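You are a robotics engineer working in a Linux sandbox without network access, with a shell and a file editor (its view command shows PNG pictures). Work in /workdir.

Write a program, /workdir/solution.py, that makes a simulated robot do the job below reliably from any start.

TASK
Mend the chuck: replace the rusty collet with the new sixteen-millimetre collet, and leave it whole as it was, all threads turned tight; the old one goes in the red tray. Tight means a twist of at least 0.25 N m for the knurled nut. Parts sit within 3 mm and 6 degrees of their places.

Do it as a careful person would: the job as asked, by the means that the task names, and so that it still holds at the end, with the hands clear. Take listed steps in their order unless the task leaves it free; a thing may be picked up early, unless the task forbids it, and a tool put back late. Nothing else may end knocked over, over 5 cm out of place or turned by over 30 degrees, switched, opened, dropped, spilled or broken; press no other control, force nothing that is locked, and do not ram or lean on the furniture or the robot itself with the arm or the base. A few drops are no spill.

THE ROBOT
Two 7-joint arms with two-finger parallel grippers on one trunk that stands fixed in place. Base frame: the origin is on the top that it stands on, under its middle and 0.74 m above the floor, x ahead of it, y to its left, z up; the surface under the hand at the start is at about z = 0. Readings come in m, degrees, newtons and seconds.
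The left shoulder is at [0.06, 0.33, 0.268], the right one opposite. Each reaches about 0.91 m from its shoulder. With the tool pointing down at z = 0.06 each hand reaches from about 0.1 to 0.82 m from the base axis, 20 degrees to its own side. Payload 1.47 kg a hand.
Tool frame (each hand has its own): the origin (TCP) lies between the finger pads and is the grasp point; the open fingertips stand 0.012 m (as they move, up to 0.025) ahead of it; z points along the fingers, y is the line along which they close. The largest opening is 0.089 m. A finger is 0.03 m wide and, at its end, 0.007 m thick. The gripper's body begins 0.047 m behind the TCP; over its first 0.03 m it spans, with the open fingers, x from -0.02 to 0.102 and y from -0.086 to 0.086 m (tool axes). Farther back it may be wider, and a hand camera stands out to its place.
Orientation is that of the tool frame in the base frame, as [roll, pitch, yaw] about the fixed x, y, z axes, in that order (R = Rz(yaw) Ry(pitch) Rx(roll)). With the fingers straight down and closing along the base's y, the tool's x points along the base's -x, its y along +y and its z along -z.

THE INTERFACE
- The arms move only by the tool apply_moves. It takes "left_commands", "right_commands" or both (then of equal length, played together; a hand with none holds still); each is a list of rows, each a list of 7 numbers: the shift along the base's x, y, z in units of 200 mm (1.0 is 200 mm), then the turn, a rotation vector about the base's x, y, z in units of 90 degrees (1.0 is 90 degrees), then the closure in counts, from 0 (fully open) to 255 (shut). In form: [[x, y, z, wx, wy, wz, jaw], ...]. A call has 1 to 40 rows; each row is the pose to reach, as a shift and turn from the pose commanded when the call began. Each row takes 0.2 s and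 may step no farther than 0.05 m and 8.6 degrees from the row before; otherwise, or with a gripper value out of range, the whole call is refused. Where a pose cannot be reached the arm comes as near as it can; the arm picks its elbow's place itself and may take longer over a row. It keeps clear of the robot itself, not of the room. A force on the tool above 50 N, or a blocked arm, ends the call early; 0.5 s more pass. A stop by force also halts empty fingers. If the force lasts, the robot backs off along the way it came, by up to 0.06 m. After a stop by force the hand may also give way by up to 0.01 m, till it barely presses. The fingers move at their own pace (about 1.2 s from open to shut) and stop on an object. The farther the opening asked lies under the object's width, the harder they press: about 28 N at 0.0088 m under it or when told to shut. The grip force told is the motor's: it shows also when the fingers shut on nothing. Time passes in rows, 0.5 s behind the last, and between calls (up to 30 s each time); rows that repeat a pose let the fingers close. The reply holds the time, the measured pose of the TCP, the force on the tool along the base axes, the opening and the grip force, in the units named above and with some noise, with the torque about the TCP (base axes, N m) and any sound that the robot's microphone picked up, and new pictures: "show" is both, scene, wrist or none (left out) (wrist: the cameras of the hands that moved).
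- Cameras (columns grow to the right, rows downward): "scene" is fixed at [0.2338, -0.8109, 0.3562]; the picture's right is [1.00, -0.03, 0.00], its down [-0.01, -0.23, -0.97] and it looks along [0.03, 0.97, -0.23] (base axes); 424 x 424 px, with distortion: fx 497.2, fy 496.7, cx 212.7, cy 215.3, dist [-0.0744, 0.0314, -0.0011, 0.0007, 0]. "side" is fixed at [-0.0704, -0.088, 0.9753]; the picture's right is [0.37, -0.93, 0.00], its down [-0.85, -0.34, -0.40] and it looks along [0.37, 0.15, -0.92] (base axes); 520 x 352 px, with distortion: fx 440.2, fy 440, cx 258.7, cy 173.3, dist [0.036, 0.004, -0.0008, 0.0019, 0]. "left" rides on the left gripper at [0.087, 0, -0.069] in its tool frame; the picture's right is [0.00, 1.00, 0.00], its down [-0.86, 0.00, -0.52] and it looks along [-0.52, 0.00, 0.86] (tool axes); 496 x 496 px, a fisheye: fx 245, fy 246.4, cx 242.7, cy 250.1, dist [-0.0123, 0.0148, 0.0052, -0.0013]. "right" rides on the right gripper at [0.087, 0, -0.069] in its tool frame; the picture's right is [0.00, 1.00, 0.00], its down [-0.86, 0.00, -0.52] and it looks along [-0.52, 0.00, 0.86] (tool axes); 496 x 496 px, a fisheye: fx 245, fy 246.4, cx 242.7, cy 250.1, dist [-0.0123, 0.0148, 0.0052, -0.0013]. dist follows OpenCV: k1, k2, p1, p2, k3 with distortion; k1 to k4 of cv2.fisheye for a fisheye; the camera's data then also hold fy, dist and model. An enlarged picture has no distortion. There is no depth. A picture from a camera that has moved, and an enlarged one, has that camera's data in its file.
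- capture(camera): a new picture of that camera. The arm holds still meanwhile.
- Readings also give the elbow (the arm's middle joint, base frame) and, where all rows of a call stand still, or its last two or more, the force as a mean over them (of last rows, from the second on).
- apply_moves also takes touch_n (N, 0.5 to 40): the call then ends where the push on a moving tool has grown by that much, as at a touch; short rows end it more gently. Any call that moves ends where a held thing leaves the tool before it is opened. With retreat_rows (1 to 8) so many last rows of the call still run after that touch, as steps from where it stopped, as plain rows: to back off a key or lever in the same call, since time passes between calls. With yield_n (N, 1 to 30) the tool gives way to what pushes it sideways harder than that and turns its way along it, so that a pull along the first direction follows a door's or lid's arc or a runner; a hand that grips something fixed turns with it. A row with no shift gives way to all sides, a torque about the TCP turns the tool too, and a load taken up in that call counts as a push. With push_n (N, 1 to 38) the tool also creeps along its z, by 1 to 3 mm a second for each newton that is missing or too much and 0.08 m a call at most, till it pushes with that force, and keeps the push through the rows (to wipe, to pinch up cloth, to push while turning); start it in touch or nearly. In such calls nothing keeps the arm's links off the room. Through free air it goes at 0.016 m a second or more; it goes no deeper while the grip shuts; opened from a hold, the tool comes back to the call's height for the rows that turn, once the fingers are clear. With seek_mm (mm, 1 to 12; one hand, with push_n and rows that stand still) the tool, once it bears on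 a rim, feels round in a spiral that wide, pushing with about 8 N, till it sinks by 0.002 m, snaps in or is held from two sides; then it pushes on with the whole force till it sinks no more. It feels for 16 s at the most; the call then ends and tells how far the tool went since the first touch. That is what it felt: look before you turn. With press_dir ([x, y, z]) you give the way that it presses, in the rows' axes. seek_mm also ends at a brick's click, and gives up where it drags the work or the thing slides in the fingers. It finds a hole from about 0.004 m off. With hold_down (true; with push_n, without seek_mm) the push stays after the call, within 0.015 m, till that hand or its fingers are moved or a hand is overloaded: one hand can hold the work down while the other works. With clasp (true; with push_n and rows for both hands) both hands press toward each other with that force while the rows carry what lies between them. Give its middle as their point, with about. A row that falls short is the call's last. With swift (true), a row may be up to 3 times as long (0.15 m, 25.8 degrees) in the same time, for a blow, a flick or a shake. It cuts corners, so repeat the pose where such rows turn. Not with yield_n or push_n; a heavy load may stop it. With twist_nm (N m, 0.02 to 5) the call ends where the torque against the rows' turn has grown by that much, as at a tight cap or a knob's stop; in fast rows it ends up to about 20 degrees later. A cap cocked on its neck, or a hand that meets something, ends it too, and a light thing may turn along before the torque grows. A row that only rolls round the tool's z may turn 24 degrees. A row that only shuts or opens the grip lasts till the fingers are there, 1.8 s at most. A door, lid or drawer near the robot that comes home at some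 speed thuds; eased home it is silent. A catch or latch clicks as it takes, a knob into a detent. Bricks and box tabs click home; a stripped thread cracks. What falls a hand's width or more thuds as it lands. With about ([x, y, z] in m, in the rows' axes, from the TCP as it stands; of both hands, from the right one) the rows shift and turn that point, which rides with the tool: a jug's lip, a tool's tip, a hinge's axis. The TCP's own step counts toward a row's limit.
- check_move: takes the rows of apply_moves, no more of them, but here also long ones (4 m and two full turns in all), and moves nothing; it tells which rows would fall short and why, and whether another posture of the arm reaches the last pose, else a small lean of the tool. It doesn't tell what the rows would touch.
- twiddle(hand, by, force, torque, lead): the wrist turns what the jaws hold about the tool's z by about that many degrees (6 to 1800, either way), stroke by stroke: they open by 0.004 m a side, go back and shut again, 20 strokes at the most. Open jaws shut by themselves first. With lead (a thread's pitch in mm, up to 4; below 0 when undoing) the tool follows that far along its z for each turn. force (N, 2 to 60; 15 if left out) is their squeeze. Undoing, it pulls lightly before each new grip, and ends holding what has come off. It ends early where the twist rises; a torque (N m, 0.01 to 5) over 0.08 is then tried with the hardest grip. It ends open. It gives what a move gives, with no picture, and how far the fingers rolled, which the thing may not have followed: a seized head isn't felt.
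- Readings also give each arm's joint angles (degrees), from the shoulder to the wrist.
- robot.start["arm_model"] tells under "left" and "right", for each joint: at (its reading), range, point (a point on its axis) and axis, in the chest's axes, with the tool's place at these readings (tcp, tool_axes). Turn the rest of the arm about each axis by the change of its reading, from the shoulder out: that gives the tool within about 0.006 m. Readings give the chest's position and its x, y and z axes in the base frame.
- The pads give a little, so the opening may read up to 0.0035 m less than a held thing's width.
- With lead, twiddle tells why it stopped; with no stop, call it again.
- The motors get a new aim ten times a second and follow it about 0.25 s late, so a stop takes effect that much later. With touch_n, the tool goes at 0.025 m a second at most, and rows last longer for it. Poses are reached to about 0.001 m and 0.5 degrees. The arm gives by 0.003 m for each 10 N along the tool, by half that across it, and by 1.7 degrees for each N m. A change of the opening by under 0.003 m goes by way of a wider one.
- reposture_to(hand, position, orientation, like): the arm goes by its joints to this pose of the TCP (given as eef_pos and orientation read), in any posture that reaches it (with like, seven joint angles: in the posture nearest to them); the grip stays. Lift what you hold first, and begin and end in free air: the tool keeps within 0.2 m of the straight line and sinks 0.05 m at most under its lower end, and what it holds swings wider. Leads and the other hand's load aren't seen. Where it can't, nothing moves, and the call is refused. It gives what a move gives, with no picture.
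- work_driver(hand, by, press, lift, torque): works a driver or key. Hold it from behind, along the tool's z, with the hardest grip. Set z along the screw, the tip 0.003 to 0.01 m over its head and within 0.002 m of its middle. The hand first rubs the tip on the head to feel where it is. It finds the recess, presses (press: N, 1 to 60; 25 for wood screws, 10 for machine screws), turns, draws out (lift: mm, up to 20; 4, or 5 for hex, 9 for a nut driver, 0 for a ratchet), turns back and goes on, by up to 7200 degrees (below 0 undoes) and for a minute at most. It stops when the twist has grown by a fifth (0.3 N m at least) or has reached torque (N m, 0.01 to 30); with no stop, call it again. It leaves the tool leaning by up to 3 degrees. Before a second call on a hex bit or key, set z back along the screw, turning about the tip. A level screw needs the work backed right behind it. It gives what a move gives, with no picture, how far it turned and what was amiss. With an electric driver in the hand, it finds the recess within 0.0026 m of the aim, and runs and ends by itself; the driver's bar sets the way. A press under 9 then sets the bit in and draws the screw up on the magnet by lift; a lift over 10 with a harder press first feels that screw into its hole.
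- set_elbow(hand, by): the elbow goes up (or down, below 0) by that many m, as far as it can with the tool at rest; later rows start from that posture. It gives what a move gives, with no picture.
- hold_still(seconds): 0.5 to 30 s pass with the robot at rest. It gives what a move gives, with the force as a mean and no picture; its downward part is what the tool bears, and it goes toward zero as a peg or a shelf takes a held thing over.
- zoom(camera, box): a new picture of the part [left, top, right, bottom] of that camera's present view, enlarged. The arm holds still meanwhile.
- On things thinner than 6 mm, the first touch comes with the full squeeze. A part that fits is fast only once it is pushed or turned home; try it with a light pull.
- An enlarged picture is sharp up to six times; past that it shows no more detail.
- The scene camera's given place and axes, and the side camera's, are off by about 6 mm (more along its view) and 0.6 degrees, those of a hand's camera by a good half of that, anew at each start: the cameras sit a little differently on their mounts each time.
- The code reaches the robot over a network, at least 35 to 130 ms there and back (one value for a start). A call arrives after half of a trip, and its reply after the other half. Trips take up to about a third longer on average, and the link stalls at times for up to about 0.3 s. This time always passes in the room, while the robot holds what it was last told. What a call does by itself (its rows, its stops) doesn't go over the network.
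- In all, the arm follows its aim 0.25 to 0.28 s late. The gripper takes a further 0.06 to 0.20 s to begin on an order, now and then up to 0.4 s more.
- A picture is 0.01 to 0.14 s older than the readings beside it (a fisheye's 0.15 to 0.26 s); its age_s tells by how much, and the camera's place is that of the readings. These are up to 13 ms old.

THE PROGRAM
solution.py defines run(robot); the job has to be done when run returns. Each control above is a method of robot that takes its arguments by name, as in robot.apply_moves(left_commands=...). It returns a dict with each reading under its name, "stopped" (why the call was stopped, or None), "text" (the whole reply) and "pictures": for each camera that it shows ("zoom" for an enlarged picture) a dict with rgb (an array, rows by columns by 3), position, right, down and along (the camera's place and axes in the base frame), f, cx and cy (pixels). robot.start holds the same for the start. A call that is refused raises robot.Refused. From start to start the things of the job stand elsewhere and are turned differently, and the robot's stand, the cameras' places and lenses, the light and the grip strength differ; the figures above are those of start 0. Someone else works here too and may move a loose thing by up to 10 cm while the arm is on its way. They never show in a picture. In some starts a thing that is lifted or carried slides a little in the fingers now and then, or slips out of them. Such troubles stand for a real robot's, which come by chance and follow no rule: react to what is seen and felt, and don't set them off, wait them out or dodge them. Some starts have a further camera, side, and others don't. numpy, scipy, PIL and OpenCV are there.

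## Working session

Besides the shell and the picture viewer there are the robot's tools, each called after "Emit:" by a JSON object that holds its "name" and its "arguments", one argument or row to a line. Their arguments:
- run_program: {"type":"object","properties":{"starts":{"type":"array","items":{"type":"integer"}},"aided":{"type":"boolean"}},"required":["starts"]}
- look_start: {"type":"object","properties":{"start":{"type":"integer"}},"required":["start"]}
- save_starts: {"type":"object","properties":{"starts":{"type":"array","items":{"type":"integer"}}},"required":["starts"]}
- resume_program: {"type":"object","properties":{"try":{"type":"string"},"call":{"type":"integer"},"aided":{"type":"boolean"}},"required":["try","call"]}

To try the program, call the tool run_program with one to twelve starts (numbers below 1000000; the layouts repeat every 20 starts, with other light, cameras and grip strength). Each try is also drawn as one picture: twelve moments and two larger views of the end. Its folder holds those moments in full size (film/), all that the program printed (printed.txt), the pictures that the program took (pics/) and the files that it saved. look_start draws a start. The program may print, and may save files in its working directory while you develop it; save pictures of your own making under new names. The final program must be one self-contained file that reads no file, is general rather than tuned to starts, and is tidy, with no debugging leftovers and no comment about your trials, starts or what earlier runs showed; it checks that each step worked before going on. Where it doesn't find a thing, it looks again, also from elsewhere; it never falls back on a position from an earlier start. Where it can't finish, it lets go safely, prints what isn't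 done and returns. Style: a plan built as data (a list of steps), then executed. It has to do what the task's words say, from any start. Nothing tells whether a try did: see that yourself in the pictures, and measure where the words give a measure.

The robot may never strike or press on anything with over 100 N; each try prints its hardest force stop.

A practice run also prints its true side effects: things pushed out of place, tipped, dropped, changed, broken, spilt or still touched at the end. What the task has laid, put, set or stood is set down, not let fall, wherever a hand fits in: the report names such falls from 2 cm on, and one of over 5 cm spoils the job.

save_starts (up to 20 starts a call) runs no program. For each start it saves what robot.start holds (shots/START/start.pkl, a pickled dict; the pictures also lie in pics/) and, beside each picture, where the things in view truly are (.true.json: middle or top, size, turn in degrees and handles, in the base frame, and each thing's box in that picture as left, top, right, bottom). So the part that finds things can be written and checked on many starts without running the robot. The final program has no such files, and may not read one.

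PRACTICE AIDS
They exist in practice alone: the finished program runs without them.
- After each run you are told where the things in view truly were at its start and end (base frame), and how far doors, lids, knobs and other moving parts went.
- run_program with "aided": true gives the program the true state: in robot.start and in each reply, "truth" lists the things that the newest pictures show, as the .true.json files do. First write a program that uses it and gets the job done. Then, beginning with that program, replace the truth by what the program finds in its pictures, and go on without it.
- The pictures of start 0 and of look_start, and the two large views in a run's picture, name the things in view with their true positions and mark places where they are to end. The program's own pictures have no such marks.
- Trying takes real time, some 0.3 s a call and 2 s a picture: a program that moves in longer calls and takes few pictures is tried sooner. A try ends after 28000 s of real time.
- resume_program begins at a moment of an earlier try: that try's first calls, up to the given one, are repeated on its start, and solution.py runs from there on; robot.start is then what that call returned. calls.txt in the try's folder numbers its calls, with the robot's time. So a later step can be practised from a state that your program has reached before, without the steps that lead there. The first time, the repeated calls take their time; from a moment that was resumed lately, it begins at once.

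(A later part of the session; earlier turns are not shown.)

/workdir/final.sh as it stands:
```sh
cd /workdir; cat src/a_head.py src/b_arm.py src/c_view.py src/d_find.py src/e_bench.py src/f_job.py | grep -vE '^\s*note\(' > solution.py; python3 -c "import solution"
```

```bash
cd /workdir; cat src/c_view.py src/d_find.py src/e_bench.py
```

```text
# ---------------------------------------------------------------- pictures of the parts

Part = namedtuple("Part", (
    "name",
    "profile",       # (radius, height over its middle) from the foot up
    "holes",         # radius of the hole in its foot and in its top
    "sharp",         # which of the corners from hole to hole show as edges even inside the outline
    "slits",
    "waist",         # height over its middle where it is gripped
    "lying",         # tilt of its axis when it lies on its side
    "sure"))         # score from which a fit in a picture is trusted
NUT = Part("nut", ((0.025, -0.0135), (0.025, 0.007), (0.0211, 0.0136)), (0.02, 0.0108),
           sharp=(0, 1, 4), slits=0, waist=-0.003, lying=90, sure=0.5)
NEW_COLLET = Part("new collet", ((0.011, -0.0205), (0.012, -0.0199), (0.01615, 0.0154), (0.01285, 0.0205)),
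                  (0.008, 0.008), sharp=(0, 2, 3, 4, 5), slits=6, waist=0.0154, lying=83, sure=0.8)
OLD_COLLET = NEW_COLLET._replace(name="rusty collet", sure=0.7)

# Where a part is: its middle, its axis from foot to top, and how well a picture bears that out.
Place = namedtuple("Place", "middle axis score", defaults=(UP, 1.0))

LEVEL, NO_TURN = np.eye(3)[:2], np.zeros((0, 3))     # directions and pivots for a fit


def extent(part, cosine):
    """How far a part reaches from its middle in a direction that has this cosine with its axis."""
    return max(radius * np.sqrt(max(1 - cosine ** 2, 0)) + height * cosine for radius, height in part.profile)


def span(part, cosine=0.0):
    return extent(part, cosine) + extent(part, -cosine)


def resting(part, point, axis=UP):
    """The place of a part that rests on a level surface at this point."""
    return Place(point + extent(part, -axis[2]) * UP, axis)


def resting_axes(part, step=15):
    return [UP, -UP] + [tilted(part.lying, heading) for heading in range(0, 360, step)]


class View:
    """A picture of a hand camera, plain (fisheye) or enlarged (no distortion)."""

    def __init__(self, picture, shift=0.0):
        self.picture = picture
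        self.position = np.array(picture["position"]) + shift
        self.axes = np.array([picture[name] for name in ("right", "down", "along")])
        self.tone = np.log(picture["rgb"].astype(np.float32) + 12)
        self.matchers = None

    def project(self, points):
        picture = self.picture
        x, y, z = np.moveaxis((points - self.position) @ self.axes.T, -1, 0)
        if picture.get("model") == "fisheye":
            off_axis = np.hypot(x, y) + 1e-9
            angle = np.arctan2(off_axis, z)
            scale = angle * np.polyval([*picture["dist"][::-1], 1], np.minimum(angle, 1.3) ** 2) / off_axis
        else:
            scale = 1 / np.maximum(z, 1e-3)
        return np.stack([picture["f"] * scale * x + picture["cx"],
                         picture.get("fy", picture["f"]) * scale * y + picture["cy"]], -1)

    def sample(self, image, points):
        """What an image laid over the picture holds at a table of points; 0 outside."""
        return cv2.remap(image, self.project(points).astype(np.float32), None, cv2.INTER_LINEAR)

    def pixels_per_metre(self, point):
        return np.linalg.norm(self.project(point + 0.001 * self.axes[0]) - self.project(point)) / 0.001

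    def in_line(self, point, z):
        """The point at height z on the line of sight through another."""
        return self.position + (point - self.position) * (z - self.position[2]) / (point[2] - self.position[2])

    def sight_frame(self, point):
        """Two steps across the line of sight to a point, and a longer one along it."""
        sight = (point - self.position) / np.linalg.norm(point - self.position)
        return np.vstack([spokes(sight, 4)[:2], 4 * sight])


def spokes(axis, count):
    """Unit vectors spread evenly round an axis."""
    first = np.cross(axis, [0.6, 0.48, 0.64])
    first /= np.linalg.norm(first)
    angles = np.arange(count) * 2 * np.pi / count
    return np.outer(np.cos(angles), first) + np.outer(np.sin(angles), np.cross(axis, first))


def corners_of(part):
    """A part's profile from the hole in its foot round to the hole in its top."""
    return np.array([(part.holes[0], part.profile[0][1]), *part.profile, (part.holes[1], part.profile[-1][1])])


def edges_of(part, middle, axis, eye):
    """Points on a part's outline and sharp edges as seen from the eye, and the edges' directions."""
    out, corners = spokes(axis, 48), corners_of(part)
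    rings = [middle + radius * out + height * axis for radius, height in corners]
    hidden = np.zeros(len(out), bool)
    points, directions, facing = [], [], [hidden]
    for low, high, (dr, dh) in zip(rings, rings[1:], np.diff(corners, axis=0)):
        facing.append(np.sum((dh * out - dr * axis) * (eye - low), axis=1) > 0)
        for limb in np.flatnonzero(facing[-1] != np.roll(facing[-1], 1)):
            for height in np.arange(0.002, dh, 0.0025):
                points.append(low[limb] + height / dh * (high[limb] - low[limb]))
                directions.append((high[limb] - low[limb]) / np.hypot(dr, dh))
    for number, (ring, below, above) in enumerate(zip(rings, facing, facing[1:] + [hidden])):
        shown = below | above if number in part.sharp else below ^ above
        points.extend(ring[shown])
        directions.extend(np.cross(axis, out[shown]))
    return np.array(points), np.array(directions)


def slits_of(part, middle, axis, eye, turns):
    """Points along a collet's slits for so many turns about its axis, and which of them show."""
    out = spokes(axis, part.slits * turns).reshape(part.slits, turns, 3)
    corners, points, shown = corners_of(part)[2:], [], []
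    for (radius, height), (dr, dh), shares in zip(corners, np.diff(corners, axis=0),
                                                  ((0.35, 0.55, 0.75, 0.92), (0.25, 0.75), (0.25, 0.75))):
        for share in shares:
            points.append(middle + (radius + share * dr) * out + (height + share * dh) * axis)
            sight = (eye - points[-1]) / np.linalg.norm(eye - middle)
            shown.append(np.sum((dh * out - dr * axis) * sight, axis=-1) > 0.1 * np.hypot(dr, dh))
    return np.vstack(points), np.vstack(shown)


class Matcher:
    """Rates how well a part's edges and slits lie on those in an enlarged picture."""

    def __init__(self, view, near, blur):
        self.view, picture = view, view.picture
        self.pinhole = np.array([[picture["f"], 0, picture["cx"]],
                                 [0, picture.get("fy", picture["f"]), picture["cy"]], [0, 0, 1]]) @ view.axes
        scale = view.pixels_per_metre(near)
        sigma = np.clip(blur * scale, 1.0, 12.0)
        smooth = cv2.GaussianBlur(view.tone, (0, 0), sigma)
        dx, dy = (cv2.Sobel(smooth, -1, *order, scale=sigma / 8) for order in ((1, 0), (0, 1)))
        xx, yy, xy = (np.einsum("ijk,ijk->ij", a, b) for a, b in ((dx, dx), (dy, dy), (dx, dy)))
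        self.edges = np.dstack([yy - xx, -2 * xy]) / (np.sqrt(xx + yy) + 0.03)[..., None] ** 2
        grey = cv2.GaussianBlur(view.tone.mean(2), (0, 0), max(0.7, 0.00015 * scale))
        disc = cv2.getStructuringElement(cv2.MORPH_ELLIPSE, (2 * int(min(0.0008 * scale, 12)) + 3,) * 2)
        dark = cv2.morphologyEx(grey, cv2.MORPH_BLACKHAT, disc)
        self.slits = cv2.GaussianBlur(dark ** 2 / (dark ** 2 + 0.07 ** 2), (0, 0), sigma) * max(1.0, blur / 0.0004)
        self.turns = int(0.01 / max(blur, 0.0003))

    def sample(self, image, points, shifts):
        """What an image holds at some points, in one row for each shift of them."""
        seen, moved = (np.float32(self.pinhole @ vectors.T) for vectors in (points - self.view.position, shifts))
        u, v, depth = moved[:, :, None] + seen[:, None]
        return cv2.remap(image, u / depth, v / depth, cv2.INTER_LINEAR).reshape(len(shifts), -1)

    def rate_edges(self, points, directions, shifts):
        along = self.view.project(points + 0.001 * directions) - self.view.project(points)
        twice = 2 * np.arctan2(along[:, 1], along[:, 0])
        weights = np.float32(np.c_[np.cos(twice), np.sin(twice)]).ravel() / len(points)
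        return self.sample(self.edges, points, shifts) @ weights

    def rate_slits(self, points, shown, shifts):
        """How much better the best turn of the slits matches dark lines than the others do."""
        weights = (np.nonzero(shown)[1][:, None] == np.arange(self.turns)) / np.maximum(shown.sum(0), 12)
        by_turn = self.sample(self.slits, points[shown], shifts) @ np.float32(weights)
        return by_turn.max(1) - np.median(by_turn, axis=1)

    def rate(self, part, middle, axis, shifts):
        scores = self.rate_edges(*edges_of(part, middle, axis, self.view.position), shifts)
        if part.slits:
            points, shown = slits_of(part, middle, axis, self.view.position, self.turns)
            if shown.any():
                scores += self.rate_slits(points, shown, shifts)
        return scores


def lattice(directions, step, count):
    """Shifts of up to count steps either way along each of the directions."""
    return step * np.array(list(product(range(-count, count + 1), repeat=len(directions)))) @ directions


def best_places(matcher, part, guesses, shifts):
    """Each guess moved by the shift that suits it best; the best of them first."""
    places = []
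    for middle, axis, _ in guesses:
        scores = matcher.rate(part, middle, axis, shifts)
        places.append(Place(middle + shifts[scores.argmax()], axis, float(scores.max())))
    return sorted(places, key=lambda place: -place.score)


def fit_part(view, part, guesses, reach, free=LEVEL, pivots=NO_TURN):
    """The place that suits a part best, moving the guesses along the free directions and about the pivots."""
    view.matchers = view.matchers or [Matcher(view, guesses[0].middle, blur) for blur in (0.0008, 0.0004, 0.0002)]
    rough, fine, finest = view.matchers
    fits = []
    for fit in best_places(rough, part, guesses, lattice(free, 0.0012, int(np.ceil(reach / 0.0012))))[:3]:
        for matcher, step, turn in ((rough, 0.0008, 6), (rough, 0.0005, 4), (fine, 0.0004, 2), (finest, 0.00017, 1)):
            axes = Rotation.from_rotvec(lattice(pivots, turn, 1), degrees=True).apply(fit.axis)
            fit = best_places(matcher, part, [fit._replace(axis=axis) for axis in axes], lattice(free, step, 2))[0]
        fits.append(fit)
    return max(fits, key=lambda fit: fit.score)


def fit_freely(view, part, guess, pivots=None):
    """A fit near a guess with its distance from the camera and its tilt (about the pivots) measured too."""
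    pivots = spokes(guess.axis, 4)[:2] if pivots is None else pivots
    return fit_part(view, part, [guess], 0.002, view.sight_frame(guess.middle), pivots)


def fit_resting(view, part, point, floors, reach):
    """The fit of a part that shows near a point and rests, one way or another, on one of these levels."""
    guesses = [Place(view.in_line(point, floor + extent(part, -axis[2])), axis)
               for floor in floors for axis in resting_axes(part)]
    return fit_part(view, part, guesses, reach, LEVEL, UP[None])


def fit_propped(view, part, point, floor, reach, resting_fit):
    """The fit of a part that shows near a point and may lean on something."""
    axes = [tilted(tilt, heading) for tilt in (30, 55, 125, 150) for heading in range(0, 360, 30)]
    guesses = [Place(view.in_line(point, floor + extent(part, -axis[2])), axis) for axis in axes]
    starts = fit_part(view, part, guesses, reach), fit_freely(view, part, resting_fit)
    return max((fit_freely(view, part, start) for start in starts), key=lambda fit: fit.score)


def has_wide_bore(view, fit):
    """Whether the upper end of a collet that stands shows a bore of 16 mm rather than a narrower one."""
    matcher, out = Matcher(view, fit.middle, 0.0003), spokes(fit.axis, 48)
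    top = fit.middle + extent(NEW_COLLET, 1) * fit.axis * np.sign(fit.axis[2])
    shifts = lattice(spokes(fit.axis, 4)[:2], 0.0003, 1)
    *narrow, wide = (matcher.rate_edges(top + bore / 2 * out, np.cross(fit.axis, out), shifts).max()
                     for bore in (0.004, 0.006, 0.008, 0.01, 0.012, 0.016))
    return wide > 0.5 * max(narrow)


def is_rusty(view, fit, white):
    """Whether the collet fitted in this picture is brown, rather than bright or the tray's red."""
    core = fit.middle + 0.012 * spokes(fit.axis, 24) + np.linspace(-0.018, 0.018, 5)[:, None, None] * fit.axis
    upper = core[core[..., 2] > fit.middle[2] + 0.005]
    red, green, _ = np.median(view.sample(view.tone, upper[None])[0], axis=0) - white
    return 0.12 < red - green < 0.6


# ---------------------------------------------------------------- the table from above

CELL = 0.002
GRID = np.dstack(np.mgrid[-0.1:0.76:CELL, -0.7:0.7:CELL, 0:1])       # a point for each cell of a plan
ON_TABLE = (GRID[..., 0] > 0.02) & (GRID[..., 0] < 0.7) & (np.abs(GRID[..., 1]) < 0.56)

Placed = namedtuple("Placed", "point yaw")

LEAFLET_HALF, LEAFLET_TOP, LEAFLET_SLOPE = (0.21, 0.097), 0.265, 0.53
LEAFLET_PRINT = (     # a height on the sheet, and where along it there is blue and bare paper
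    (0.03, (-0.145, -0.065, 0.055, 0.155), (-0.195, -0.01, 0.025, 0.19)),
    (0.05, (-0.135, -0.05, 0.057, 0.155), (-0.19, -0.005, 0.025, 0.19)),
    (0.093, (0.07, 0.105, 0.14), (-0.17, -0.03, 0.02, 0.19)),
    (0.125, (), (-0.15, -0.05, 0.06, 0.15)),
    (0.17, (-0.17, -0.09), (0.07,)))
TRAY_HALF, TRAY_TOP = (0.07, 0.055), 0.032


def ramp(values, low, high):
    return np.clip((values - low) / (high - low), 0, 1)


def ring_mean(plan, inner, outer):
    """For each cell, the mean over a ring round it."""
    ticks = np.arange(-round(outer / CELL), round(outer / CELL) + 1) * CELL
    radius = np.hypot(*np.meshgrid(ticks, ticks))
    kernel = ((radius >= inner) & (radius <= outer)).astype(np.float32)
    return cv2.filter2D(plan, -1, kernel / kernel.sum(), borderType=cv2.BORDER_CONSTANT)


def peaks(plan, least, spacing=0.03):
    """The places of a plan's maxima, the highest first."""
    tops = (plan == ndimage.maximum_filter(plan, int(2 * spacing / CELL))) & (plan > least)
    return list(GRID[tops][np.argsort(-plan[tops])])


def post_corners(point, radius, top):
    return np.vstack([level(point, z) + radius * spokes(UP, 12) for z in (0, top)])


def leaflet_corners(leaflet, foot=0.0):
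    """The corners of the easel from this height up."""
    half_width, half_depth = LEAFLET_HALF
    section = [(half_depth, foot)] + [(LEAFLET_SLOPE * z - half_depth, z) for z in (foot, LEAFLET_TOP)]
    return np.array([leaflet.point + along * unit(leaflet.yaw) + depth * unit(leaflet.yaw + 90) + z * UP
                     for along in (-half_width, half_width) for depth, z in section])


class Overview(View):
    """A whole fisheye picture, with its colours measured against the table's."""

    def __init__(self, picture, shift=0.0, white=None):
        super().__init__(picture, shift)
        rows, columns = np.indices(self.tone.shape[:2])
< truncated lines 293-366 >
...view):
    """Places where a thing as small as a part has come or gone between two pictures from one pose."""
    def detail(picture):
        plan = picture.sample(picture.tone, GRID + 0.015 * UP)
        return cv2.GaussianBlur(plan, (0, 0), 1) - cv2.GaussianBlur(plan, (0, 0), 15)

    old, new, square = detail(before), detail(view), np.ones((3, 3))
    changed = ramp(np.maximum(new - cv2.dilate(old, square), cv2.erode(old, square) - new).max(2), 0.03, 0.1)
    changed *= view.sample(view.open, GRID + 0.015 * UP)
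    return peaks(ON_TABLE * (ring_mean(changed, 0.0, 0.018) - 1.5 * ring_mean(changed, 0.04, 0.06)), 0.15)

# ---------------------------------------------------------------- what stands in the way

NUT_HOME, NUT_LOOSE, COLLET_HOME = 0.083, 0.087, 0.0715         # heights of their middles on the chuck
SOCKET_RIM, COLLET_TOP, NUT_TOP = 0.078, 0.092, 0.101
PLATE_RADIUS, PLATE_TOP, TRAY_FLOOR, BLOCK_TOP, CLUTTER_TOP = 0.078, 0.01, 0.004, 0.02, 0.05
FLANGE_POST, SPINDLE_RADIUS = (0.042, 0.042), 0.026             # a post is a radius and a top
MAST_POSTS = (((0.0, 0.0), 0.045, 0.1), ((0.05, 0.0), 0.035, 0.11), ((-0.01, 0.0), 0.03, 1.0))
OWN_COLUMN, OTHER_COLUMN = (0.068, 0.35), (0.11, 0.7)
FENCE = ((0, 0.58), (90, 0.48), (135, 0.21), (180, 0.0), (270, 0.55), (315, 0.57))     # bearing and distance
ELBOW_FENCE = 0.455                                             # along y


def prism_distance(aside, above):
    """The distance from an upright prism, given how far a point is beside it and over it."""
    return np.hypot(np.maximum(aside, 0), np.maximum(above, 0)) + np.minimum(np.maximum(aside, above), 0)


def beside_box(points, placed, half):
    along, across = ((points - placed.point) @ unit(placed.yaw + turn) for turn in (0, 90))
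    return prism_distance(np.abs(along) - half[0], np.abs(across) - half[1])


def signed_distance(taken):
    return CELL * (ndimage.distance_transform_edt(~taken) - ndimage.distance_transform_edt(taken))


def cells_near(point, radius):
    return apart(GRID, point) < radius


def read_plan(plan, points):
    return ndimage.map_coordinates(plan, np.moveaxis(points - GRID[0, 0], -1, 0)[:2] / CELL, order=1, mode="nearest")


class Bench:
    """Where the things on the table were last seen."""

    def __init__(self, arms):
        self.arms = arms
        self.chuck = self.leaflet = self.tray = None
        self.taken = np.full(GRID.shape[:2], 0.5, np.float32)    # 0 bare table, 1 not, 0.5 never seen
        self.fixtures = np.zeros_like(self.taken)                # the same for what is no part of the job
        self.clutter = self.bare = np.ones_like(self.taken)      # distance from unknown things; from the unseen too

    def on_chuck(self, point):
        return apart(point, self.chuck) < SPINDLE_RADIUS and point[2] > 0.06

    def in_tray(self, point):
        return beside_box(point, self.tray, TRAY_HALF) < -0.004 and point[2] < TRAY_TOP

    def off_leaflet(self, points):
        """How far points are outside the leaflet's easel."""
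        if not self.leaflet:
            return np.ones(points.shape[:-1])
        heights, depths = points[..., 2], (points - self.leaflet.point) @ unit(self.leaflet.yaw + 90) + LEAFLET_HALF[1]
        before = (LEAFLET_SLOPE * heights - depths) / np.hypot(1, LEAFLET_SLOPE)
        return np.maximum(before, prism_distance(beside_box(points, self.leaflet, LEAFLET_HALF), heights - LEAFLET_TOP))

    def floor(self, points):
        """The highest of the levels under some points."""
        if (apart(points, self.chuck) < PLATE_RADIUS + 0.008).any():
            return PLATE_TOP
        return TRAY_FLOOR if (beside_box(points, self.tray, TRAY_HALF) < 0).any() else 0.0

    def remember(self, view):
        """Note where a picture shows bare table, and hide the big known things in it."""
        for point, radius, top in [*MAST_POSTS, *((arm.base, *OWN_COLUMN) for arm in self.arms)]:
            view.hide(post_corners(point, radius, min(top, 0.3)))
        if self.leaflet:
            view.hide(leaflet_corners(self.leaflet), 5)
        seen = view.sample(view.open, GRID + 0.02 * UP) > 0.99
        self.taken[seen] = view.sample(view.taken, GRID + 0.02 * UP)[seen]

    def taken_but_for(self, point):
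        return ndimage.median_filter(self.taken * ~cells_near(point, 0.038), 7)

    def mind_clutter(self, except_at):
        """Count what is not bare table as low clutter, but for the known things and the part at a point."""
        taken = self.taken_but_for(except_at)
        known = cells_near(self.chuck, 0.09) | (beside_box(GRID, self.tray, TRAY_HALF) < 0.025)
        self.bare = signed_distance(taken > 0.4)
        self.clutter = signed_distance((np.maximum(taken, self.fixtures) > 0.6) & ~known)

    def clearance(self, arm, centres, radii, spindle_top):
        """How far each row of balls on an arm stays from what it must not touch, and from what it should not."""
        posts = [*MAST_POSTS, (self.chuck, *FLANGE_POST), (self.chuck, SPINDLE_RADIUS, spindle_top),
                 *((other.base, *(OWN_COLUMN if other is arm else OTHER_COLUMN)) for other in self.arms)]
        heights = centres[..., 2]
        fixed = [prism_distance(apart(centres, point) - radius, heights - top) for point, radius, top in posts]
        walls = np.abs(beside_box(centres, self.tray, TRAY_HALF) + 0.002) - 0.002
        loose = np.minimum(prism_distance(walls, heights - TRAY_TOP), self.off_leaflet(centres) - 0.008)
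        brushed = loose + 0.014 * (heights < 0.045)      # fingertips may brush what gives way
        clutter = prism_distance(read_plan(self.clutter, centres), heights - CLUTTER_TOP)
        return (np.min([*fixed, brushed], axis=0) - radii).min(1), (np.minimum(loose, clutter) - radii).min(1)

    def bare_spots(self):
        """Points before the robot with bare table all round, the roomy ones near the chuck first."""
        points = np.array(list(product(np.arange(0.14, 0.55, 0.02), np.arange(-0.36, 0.37, 0.02), [0.0])))
        room = np.minimum.reduce([
            np.minimum(read_plan(self.bare, points), 0.085),
            apart(points, self.chuck) - PLATE_RADIUS,
            beside_box(points, self.tray, TRAY_HALF),
            self.off_leaflet(points) - 0.02])
        order = np.argsort(0.25 * apart(points, self.chuck) - room)
        return points[order[room[order] > 0.05]]


# ---------------------------------------------------------------- how to hold a part

FINGER_TIP, FINGER_HALF, PAD = 0.0245, 0.015, 0.0153     # ahead of and beside the TCP
LEANS = range(-63, 36, 7)
SLACK, ASIDE = 0.014, 0.01           # of the open fingers round a part; of a grip that dodges a neighbour
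ALIKE = np.cos(np.radians(4))        # of two directions in which a part may be held
DETOUR = 0.06                        # the cost of setting a part down on the way


class Hold(namedtuple("Hold", "part offset slant")):
    """How a part sits between the fingers: its middle and its axis in the tool frame."""

    @classmethod
    def on(cls, part, axis, pose):
        """The hold on a part's waist; the pads turn its axis along them or across them."""
        slant = pose.axes().T @ axis
        slant = slant * ([0, 1, 0] if abs(slant[1]) > 0.7 else [1, 0, 1])
        slant /= np.linalg.norm(slant)
        return cls(part, np.array([0, 0, PAD]) - part.waist * slant * [1, 0, 1], slant)

    def gap(self):
        return span(self.part, self.slant[1])

    def opening(self):
        return self.gap() + SLACK

    def place(self, pose):
        return Place(pose.point + pose.axes() @ self.offset, pose.axes() @ self.slant)

    def pose(self, like, middle):
        """The pose, turned like another, that has the part's middle at a point."""
        return like._replace(point=middle - like.axes() @ self.offset)

    def kept_over(self, floor, like, middle):
        """This hold, shifted if need be so that the fingertips stay over a floor."""
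        up = like.axes()[2]
        tips = self.pose(like, middle).point[2] - FINGER_TIP * abs(up[2]) - FINGER_HALF * abs(up[0])
        return self._replace(offset=self.offset - max(floor + 0.0012 - tips, 0) * up)


# One way of holding a part at a place, with the level that the fingertips must stay over.
Stance = namedtuple("Stance", "cost pose hold place floor")
Move = namedtuple("Move", "cost arm grip goal")


class Planner:
    """Chooses arms, grips and places to set a part down. Costs stand for tight room and strain."""

    def __init__(self, bench):
        self.bench = bench
        self.failed = []         # poses of grips that did not take

    def tightness(self, arm, stances):
        """For each stance how tight the room is round it and on its way in; infinite where there is none."""
        poses, clearance = [stance.pose for stance in stances], self.bench.clearance
        tops = np.array([[0.0 if self.bench.on_chuck(stance.place.middle) else NUT_TOP] for stance in stances])
        centres, radii = arm.balls(poses, [stance.hold.opening() for stance in stances])
        firm, soft = clearance(arm, centres, radii, tops)
        firm_back, soft_back = clearance(arm, *arm.balls([pose.backed() for pose in poses], WIDEST), tops)
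        free = (firm > -0.003) & (firm_back > 0.004)
        for way, limit in FENCE:         # walls may stand beyond it
            out = centres @ unit(way)
            free &= out[:, WRIST] < np.maximum(limit, out[:, TIPS].mean(1) + 0.02)
        lacks = 0.02 - np.minimum(firm, firm_back), 0.015 - np.minimum(soft, soft_back)
        return np.where(free, np.maximum(lacks, 0).sum(0), np.inf)

    def ways_to_hold(self, arm, part, place):
        """All stances at a place, with the cost of their strain."""
        middle, axis = place.middle, place.axis
        outward, reach = arm.outward(middle), apart(middle, arm.base)
        support = SOCKET_RIM if part.slits and self.bench.on_chuck(middle) else middle[2] - extent(part, -axis[2])
        headings, manners = outward + np.arange(-135, 136, 15), [(lean, 0.0) for lean in LEANS]
        if abs(axis[2]) < 0.9:
            headings, manners = bearing(axis) + np.arange(0, 360, 90), manners + [(0, -ASIDE), (0, ASIDE)]
        for heading in headings if reach < 0.7 else ():
            across = unit(heading + 90)
            if 0.45 < abs(axis @ across) < 0.95:
                continue
            fingers = middle + np.outer((-0.5, 0.5), across) * (span(part, axis @ across) + SLACK)
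            floor = max(support, self.bench.floor(fingers))
            failed = [old.ahead(PAD) for old in self.failed if abs(wrap(2 * (old.heading - heading))) < 50]
            for lean, aside in manners:
                pose = Pose(middle, heading, lean)
                plain = Hold.on(part, axis, pose)
                hold = plain._replace(offset=plain.offset + [aside, 0, 0]).kept_over(floor, pose, middle)
                pose = hold.pose(pose, middle)
                doubt = sum(0.1 * np.exp(-(apart(pose.ahead(PAD), old) / 0.012) ** 2) for old in failed)
                strain = (4e-5 * abs(wrap(heading - outward)) + 4e-4 * abs(lean) + 0.1 * max(reach - 0.5, 0)
                          + 0.5 * np.linalg.norm(hold.offset - plain.offset) + 0.006 * abs(hold.slant[1]))
                yield Stance(strain + doubt, pose, hold, place, floor)

    def stances(self, arm, part, places, slant=None):
        """For each place and slant the best stance that an arm reaches clear of things; the best first."""
        stances = [stance for place in places for stance in self.ways_to_hold(arm, part, place)
                   if slant is None or stance.hold.slant @ slant > ALIKE]
        if stances:
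            stances = [stance._replace(cost=stance.cost + tight)
                       for stance, tight in zip(stances, self.tightness(arm, stances)) if tight < np.inf]
        if stances:
            poses, backed = zip(*((stance.pose, stance.pose.backed()) for stance in stances))
            elbows = arm.elbows([pose.at(0.16) for pose in backed])
            stances = compress(stances, arm.reaches(poses) & arm.reaches(backed) & (elbows[:, 1] < ELBOW_FENCE))
        best = {}
        for stance in sorted(stances, key=lambda stance: stance.cost):
            best.setdefault((id(stance.place), *stance.hold.slant.round(2)), stance)
        return list(best.values())

    def spare_places(self, part, axes, count, spacing):
        """Places on bare table, spread apart, that are easy for the arms."""
        points = []
        for point in self.bench.bare_spots():
            if (all(apart(point, arm.base) > 0.22 for arm in self.bench.arms)
                    and all(apart(point, other) > spacing for other in points)):
                points.append(point)
        return [resting(part, point, axis) for point in points[:count] for axis in axes]

    def next_move(self, part, start, goals, arm_at_work):
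        """The first move of the best way to one of the goals, by places on the table if need be; else None."""
        def stances_at(places):
            return {arm: self.stances(arm, part, places) for arm in self.bench.arms}

        grips, puts = stances_at([start]), stances_at(goals)
        moves = moves_between(grips, puts)
        if not any(move.cost < DETOUR for move in moves):
            places = self.spare_places(part, resting_axes(part, 45), 6, 0.1)
            stops = stances_at(places)
            for _ in range(3):
                onward, puts = puts, {arm: [] for arm in stops}
                for place in places:
                    here = {arm: [stance for stance in stops[arm] if stance.place is place] for arm in stops}
                    rest = min((move.cost for move in moves_between(here, onward)), default=None)
                    for arm in here if rest is not None else ():
                        puts[arm] += [stance._replace(cost=stance.cost + DETOUR + rest) for stance in here[arm]]
                moves += moves_between(grips, puts)
        return min(moves, key=lambda move: move.cost - 0.008 * (move.arm is arm_at_work), default=None)


def moves_between(grips, puts):
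    """For each arm the best pair of a grip and a stance for setting down that hold the part alike."""
    moves = []
    for arm in (arm for arm in grips if grips[arm] and puts[arm]):
        costs, slants = ([np.array([read(stance) for stance in stances[arm]]) for stances in (grips, puts)]
                         for read in (lambda stance: stance.cost, lambda stance: stance.hold.slant))
        table = np.where(slants[0] @ slants[1].T > ALIKE, np.add.outer(*costs), np.inf)
        if table.min() < np.inf:
            first, second = np.unravel_index(table.argmin(), table.shape)
            grip, put = grips[arm][first], puts[arm][second]
            hold = grip.hold.kept_over(put.floor, put.pose, put.place.middle)
            grip = grip._replace(hold=hold, pose=hold.pose(grip.pose, grip.place.middle))
            moves.append(Move(table.min(), arm, grip, put.place))
    return moves
```

```bash
cd /workdir; sh dev/n.sh 044_start74 285 365 2>/dev/null | grep -v "head pan" | cut -c1-230 | head -50; ls runs/044_start74/film; ls runs/044_start74/pics | wc -l; cat dev/n.sh; cat src/z_dev.py
```

```text
287.8 l INJECTED drop new collet [0.2678 0.0413 0.1272] h-80 l-0
287.8 l PRINT Could not seat the new collet in the chuck: the left arm was stopped: the held thing left the tool.
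290.3 l step seat the new collet in the chuck
292.8 l see new collet [0.2853 0.1275 0.0845] ax [0.69 0.72 0.04] s 0.44 err [168.3 86.5 70.5] tilt 82
297.5 l points [[0.5, 0.52], [0.13, 0.04], [0.25, -0.02], [0.17, -0.45], [0.1, -0.5], [0.24, 0.11]]
297.5 l see new collet [0.2742 0.0783 0.0143] ax [0.56 -0.82 0.12] s 0.43 err [157.2 37.3 0.3] tilt 82
297.5 l see new collet [0.1173 0.0386 0.0143] ax [-0.68 -0.73 0.12] s 1.08 err [0.3 -2.4 0.3] tilt 82
297.5 l move left [0.1081 0.0288 0.0314] h47 l7 [0.22 -0.12 0.0143] ax [0. 0.99 0.12] s 1.00 False
315.7 l see new collet [0.1179 0.0401 0.0143] ax [-0.66 -0.74 0.12] s 1.22 err [0.9 -0.9 0.3] tilt 82
321.1 l PRINT Could not seat the new collet in the chuck: the fingers met something on the way in.
323.7 l step seat the new collet in the chuck
328.8 l points [[0.5, 0.52], [0.13, 0.04], [0.25, -0.02], [0.2, -0.44], [0.1, -0.48], [0.07, -0.5]]
328.8 l see new collet [0.1176 0.0388 0.0143] ax [-0.68 -0.73 0.12] s 1.10 err [0.6 -2.2 0.3] tilt 82
328.8 l move left [0.114 0.0349 0.0315] h47 l0 [0.22 -0.16 0.0143] ax [0. 0.99 0.12] s 1.00 False
348.3 l see new collet [0.1178 0.0398 0.0143] ax [-0.66 -0.74 0.12] s 1.27 err [0.8 -1.2 0.3] tilt 82
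353.8 l PRINT Could not seat the new collet in the chuck: the fingers met something on the way in.
356.7 l step seat the new collet in the chuck
363.9 l points [[0.5, 0.52], [0.13, 0.04], [0.25, -0.02], [0.24, 0.1], [0.35, 0.29], [0.43, -0.24]]
363.9 l see new collet [0.1172 0.0384 0.0143] ax [-0.68 -0.73 0.12] s 1.10 err [0.2 -2.6 0.3] tilt 82
363.9 l move left [0.1081 0.0286 0.0314] h47 l7 [0.22 -0.16 0.0143] ax [0. 0.99 0.12] s 1.00 False
00_0s.png
01_23s.png
02_66s.png
03_93s.png
04_118s.png
05_173s.png
06_216s.png
07_316s.png
08_412s.png
09_542s.png
10_755s.png
11_798s.png
160
#!/bin/sh
# usage: n.sh run from [to]
awk -v a=${2:-0} -v b=${3:-99999} '$1+0>=a && $1+0<=b' runs/$1/notes.txt | grep -vE " (stroke|twist|calibrate) " | sed -E 's/ +/ /g; s/\[ /[/g; s/ \]/]/g; s/; the commanded pose.*//; s/(tilt [0-9]+) .*/\1/' | cut -c1-${W:-150}


# ---- development only
import pickle, traceback
np.set_printoptions(suppress=True, precision=4, linewidth=200)
LOG = []; JOB = []; NAMES = {"nut": "knurled nut", "new collet": "sixteen-millimetre collet", "rusty collet": "rusty collet"}
def note(tag, *args):
    job = JOB[0]; truth = {t["name"]: t for t in job.link.reply.get("truth") or []}
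    text = []
    for a in args:
        if isinstance(a, View): continue
        if isinstance(a, Place):
            text.append(f"{a.middle} ax {np.round(a.axis, 2)} s {a.score:.2f}")
            t = truth.get(NAMES.get(args[0])) if isinstance(args[0], str) else None
            if t and tag != "move": text.append(f"err {np.round((a.middle - t['centre']) * 1e3, 1)} tilt {t['tilt']}")
        elif isinstance(a, Pose): text.append(f"{a.point} h{a.heading:.0f} l{a.lean:.0f}")
        else: text.append(str(np.round(a, 4)) if isinstance(a, float) else str(a))
    with open("notes.txt", "a") as f: print(job.link.reply["time"], job.arm.side[0], tag, *text, file=f)
    views = [a for a in args if isinstance(a, View)]
    if views and args[1].score > 0.3:
        LOG.append(dict(tag=tag, time=job.link.reply["time"], name=args[0], fit=tuple(args[1]), pic=views[0].picture, position=views[0].position,
                        truth=truth, tcp=job.arm.read("eef_pos"), axes=job.arm.axes(), white=job.eyes[job.arm].first and job.eyes[job.arm].first.white, extra=args[3:], chuck=job.bench.chuck))
        with open("log.pkl", "ab") as f: pickle.dump(LOG.pop(), f)
_init = Job.__init__
def _new(self, robot):
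    _init(self, robot); JOB.append(self)
Job.__init__ = _new
_call = Link.call
def _logged(self, control, **kw):
    r = _call(self, control, **kw)
    if control in ("apply_moves", "reposture_to", "set_elbow"):
        side = "left" if "left_commands" in kw or kw.get("hand") == "left" else "right"
        with open("joints.txt", "a") as f: print(r["time"], side[0], control[:5], np.round(r[side + "_eef_pos"], 3), np.round(r[side + "_orientation"]), np.round(r[side + "_joint angles"]).astype(int), np.round(r[side + "_elbow"], 2), file=f)
    if control in ("apply_moves", "reposture_to") and r["stopped"] and "as much as was asked" not in r["stopped"]: note("STOP", r["stopped"])
    if control == "apply_moves":
        extra = [l for l in r["text"].split("\n") if l and not l.startswith(("left_", "right_", "chest", "time")) and "stopped" not in l and "allow" not in l and "so far" not in l]
        if extra: note("TEXT", extra)
    return r
Link.call = _logged
_print = print
def print(*a, **k):
    if "file" not in k: note("PRINT", *a)
    if "file" in k or "Could not" not in a[0]: _print(*a, **k)
_run = run
def run(robot):
    try: _run(robot)
    except Exception:
        note("CRASH", traceback.format_exc()); _print("CRASH", traceback.format_exc()[-300:])

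INJECT = 0.0
_follow = Arm.follow
_rng = []
def _slippery(self, poses, **options):
    job = JOB[0]
    if not _rng: _rng.append(np.random.default_rng(int(abs(job.right.chain.tcp.sum() + job.eyes[job.right].lens.position.sum()) * 1e7) + SEED)); _rng.append({})
    rng, count = _rng
    part = job.hold.part if job.hold and self is job.arm else None
    if part and len(poses) > 3 and count.get(part, 0) < LIMIT and rng.random() < INJECT:
        count[part] = count.get(part, 0) + 1
        k = rng.integers(1, len(poses) - 1)
        _follow(self, poses[:k])
        here = self.pose()
        there = here._replace(lean=np.clip(here.lean + rng.uniform(-25, 25), -60, 30))
        if here.point[2] > 0.085 and self.reaches([there])[0] and self.elbows([there])[0][1] < 0.42: _follow(self, self.between(here, there, 0.02))
        self.opening = self.gap() + 0.012
        step = poses[k].point - poses[k - 1].point
        self.play([(step * 0.6, np.zeros(3)), (step * 1.2, np.zeros(3))])
        self.set_fingers(0.0)
        note("INJECTED drop", part.name, here)
        return "the held thing left the tool"
    return _follow(self, poses, **options)
Arm.follow = _slippery
SEED, LIMIT = 0, 1
_find_new = Job.find_new_collet
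def _dump(job):
    _find_new(job); b = job.bench; b.mind_clutter(b.chuck)
    im = np.dstack([b.fixtures * 255, b.fixtures * 255, np.where(b.clutter < 0, 255, b.fixtures * 120)]).astype("u1")
    for t in job.link.reply.get("truth") or []:
        p = np.array(t.get("centre") or t.get("top")); i, j = ((p - GRID[0, 0])[:2] / CELL).astype(int); cv2.circle(im, (int(j), int(i)), 2, (0, 200, 0), -1)
    cv2.imwrite("fixtures.png", im[::-1, ::-1])
PLAN = list(s._replace(act=_dump) if s.act is _find_new else s for s in PLAN)
WEDGE = ()
_carry = Job.carry
_wedged = {}
def _wedge(job, goals):
    part, arm, L = job.hold.part, job.arm, job.bench.leaflet
    if part.name in WEDGE and part not in _wedged and L and goals()[0].middle[2] > 0.06:
        _wedged[part] = 1
        rng = np.random.default_rng(int(abs(job.link.reply["time"]) * 10) + SEED); d = L.yaw + 90
        arm.move(arm.pose().shifted(0.03 * UP), stride=0.02)
        for _ in range(300):
            p = L.point + rng.uniform(-0.108, -0.095) * unit(d) + rng.uniform(-0.17, 0.17) * unit(L.yaw) + rng.uniform(0.04, 0.055) * UP
            pose = job.hold.pose(Pose(p, d + rng.uniform(-25, 25), rng.uniform(-60, -30)), p)
            firm, soft = job.bench.clearance(arm, *arm.balls([pose], 0.07), NUT_TOP)
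            if arm.reaches([pose, pose.backed()]).all() and firm[0] > -0.005 and p[1] < 0.15:
                job.take_over(arm, [p]); job.travel(pose.backed()); arm.feel(pose.point - arm.pose().point, 3)
                arm.set_fingers(arm.gap() + 0.016); note("INJECTED wedge", part.name, pose)
                raise Trouble("the held thing left the tool")
    return _carry(job, goals)
Job.carry = _wedge
```

View /workdir/runs/044_start74/film/07_316s.png

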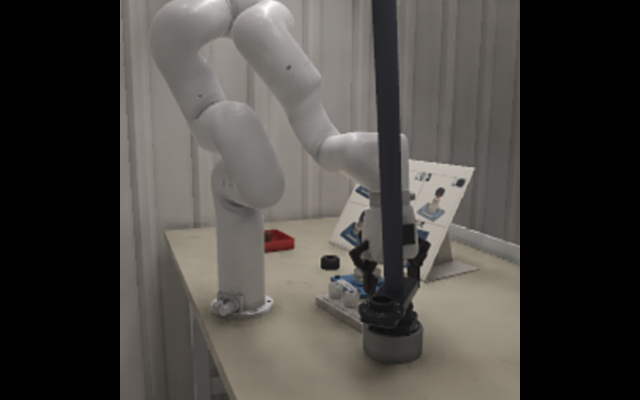

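```bash
cd /workdir; awk '$1>=308 && $1<=325' runs/044_start74/joints.txt | cut -c1-170; awk '$1>=345 && $1<=357' runs/044_start74/joints.txt | cut -c1-170;  awk '$1>=552 && $1<=600' runs/044_start74/joints.txt | cut -c1-170; grep -n "" runs/044_start74/calls.txt | awk -F'[ :]+' '{print}' | sed -n '1,3p'; ls runs/044_start74/pics | sed -n '60,90p' | tr '\n' ' '
```

```text
315.7 l apply [0.108 0.031 0.077] [180.   7.  47.] [ 32 -26  52 162  44  38  92] [-0.05  0.35  0.55]
318.5 l apply [0.111 0.031 0.076] [180.   7.  48.] [ 32 -26  52 163  44  38  93] [-0.05  0.35  0.55]
321.1 l apply [0.11  0.031 0.045] [-180.    7.   48.] [ 29 -16  57 164  44  28  93] [-0.01  0.32  0.56]
322.3 l apply [0.11  0.031 0.045] [-180.    7.   48.] [ 29 -16  57 164  44  28  93] [-0.01  0.32  0.56]
323.7 l apply [0.113 0.032 0.09 ] [-180.    7.   48.] [ 33 -30  49 162  44  42  93] [-0.06  0.36  0.54]
324.9 l set_e [0.112 0.032 0.09 ] [-180.    7.   48.] [ 51 -23  30 164  30  36 103] [-0.01  0.37  0.56]
348.3 l apply [0.113 0.036 0.076] [-180.   -0.   47.] [ 47 -19  36 162  19  36 113] [-0.    0.35  0.56]
351.0 l apply [0.115 0.035 0.077] [180.   0.  48.] [ 47 -20  36 162  20  36 113] [-0.    0.35  0.55]
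353.8 l apply [0.115 0.036 0.043] [180.   0.  48.] [ 44 -11  39 163  16  26 116] [0.02 0.32 0.56]
355.3 l apply [0.115 0.036 0.043] [180.   0.  48.] [ 44 -12  39 163  16  26 116] [0.02 0.32 0.56]
356.7 l apply [0.115 0.036 0.088] [180.   0.  48.] [ 47 -22  36 161  21  39 112] [-0.01  0.36  0.55]
552.6 l apply [0.11  0.03  0.045] [180.   7.  48.] [ 51 -11  32 165  29  23 104] [0.03 0.33 0.56]
553.8 l apply [0.11  0.031 0.045] [180.   7.  48.] [ 52 -12  32 165  30  23 104] [0.03 0.32 0.57]
555.2 l apply [0.111 0.033 0.09 ] [180.   7.  48.] [ 52 -23  29 164  29  36 104] [-0.01  0.37  0.56]
557.3 r apply [ 0.385 -0.274  0.42 ] [180.   0.  10.] [ 20 -26  -7 110  -3  96   3] [-0.02 -0.36  0.56]
558.5 l set_e [0.111 0.033 0.09 ] [180.   7.  48.] [ 75 -21   3 165  12  33 116] [0.04 0.38 0.56]
562.5 l apply [0.378 0.245 0.42 ] [180.   0. -15.] [ 70 -35 -35 109 -19 100  22] [0.05 0.46 0.53]
578.4 r apply [0.142 0.017 0.115] [-180.   -7.  137.] [ 63 -13  11 152  15  39 -74] [ 0.04 -0.34  0.57]
581.0 r apply [0.142 0.016 0.068] [180. -56. 137.] [  67    6  -18  153   79   59 -155] [ 0.11 -0.26  0.55]
583.1 r apply [0.142 0.017 0.067] [180. -56. 137.] [  67    6  -18  153   79   59 -155] [ 0.11 -0.26  0.55]
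586.1 r apply [0.128 0.03  0.027] [180. -56. 137.] [  72   16  -18  150   88   60 -163] [ 0.12 -0.21  0.53]
587.1 r apply [0.128 0.031 0.027] [-179.  -56.  136.] [  72   16  -18  150   89   60 -162] [ 0.12 -0.21  0.53]
588.0 r apply [0.127 0.031 0.028] [179. -56. 138.] [  72   16  -18  150   89   60 -163] [ 0.12 -0.22  0.54]
590.0 r apply [0.127 0.031 0.028] [179. -56. 138.] [  72   16  -18  150   88   60 -163] [ 0.12 -0.22  0.54]
591.3 r apply [0.127 0.031 0.04 ] [180. -56. 138.] [  72   13  -18  151   87   60 -161] [ 0.11 -0.23  0.54]
592.5 r apply [0.127 0.03  0.068] [-180.  -56.  137.] [  72    6  -18  153   83   58 -154] [ 0.1  -0.25  0.55]
597.6 r apply [ 0.311 -0.1    0.115] [-180.   -6.   14.] [  2 -24  44 156  22  38  14] [-0.02 -0.3   0.55]
599.2 r apply [ 0.325 -0.119  0.072] [180.  -0.   0.] [ -8 -12  49 155  15  34  27] [ 0.04 -0.29  0.56]
1:1 0.8 s apply_moves
2:2 1.6 s apply_moves
3:3 5.2 s reposture_to
148_zoom.png 151_zoom.json 151_zoom.png 159_zoom.json 159_zoom.png 160_left.json 160_left.png 168_left.json 168_left.png 169_zoom.json 169_zoom.png 171_left.json 171_left.png 172_zoom.json 172_zoom.png 175_zoom.json 175_zoom.png 189_zoom.json 189_zoom.png 191_left.json 191_left.png 192_zoom.json 192_zoom.png 193_zoom.json 193_zoom.png 196_zoom.json 196_zoom.png 203_left.json 203_left.png 204_zoom.json 204_zoom.png 
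```

```bash
cd /workdir; python3 - <<'E'
from PIL import Image
a=Image.open('runs/044_start74/pics/189_zoom.png').convert('RGB').resize((500,500)); b=Image.open('runs/044_start74/pics/191_left.png').convert('RGB').resize((500,500))
c=Image.new('RGB',(1000,500)); c.paste(a,(0,0)); c.paste(b,(500,0)); c.save('view/s74.png')
E
sed -n '170,192p' runs/044_start74/calls.txt | tr '\n' ';'
```

```text
170 329.8 s zoom;171 341.4 s set_elbow;172 343.5 s apply_moves;173 344.4 s set_elbow;174 348.3 s apply_moves;175 348.3 s zoom;176 351.0 s apply_moves;177 353.8 s apply_moves;178 355.3 s apply_moves;179 356.7 s apply_moves;180 358.9 s apply_moves;181 360.0 s set_elbow;182 363.9 s apply_moves;183 364.0 s capture;184 365.0 s zoom;185 376.5 s set_elbow;186 378.6 s apply_moves;187 379.7 s set_elbow;188 383.9 s apply_moves;189 383.9 s zoom;190 386.1 s apply_moves;191 388.6 s apply_moves;192 389.8 s apply_moves;
```

View /workdir/view/s74.png

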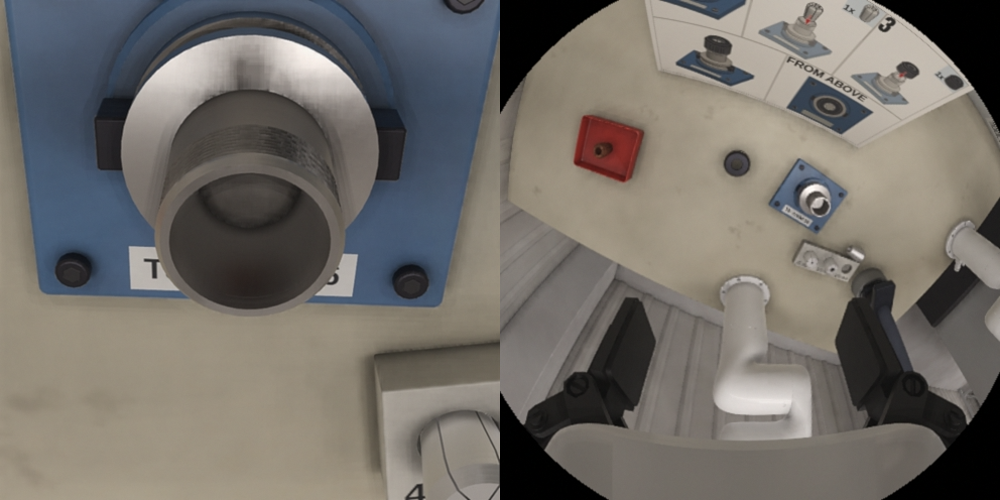

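```bash
cd /workdir; cp -r src old/src_$(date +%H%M); sh final.sh; wc -l solution.py; grep -nE "note\(|truth|open\(|pickle|INJECT" solution.py; python3 -m pyflakes solution.py 2>&1 | head; awk 'length>120' solution.py | wc -l
```

```text
1505 solution.py
1398:    def chuck_is_open(self):
python3.13: No module named pyflakes
0
```

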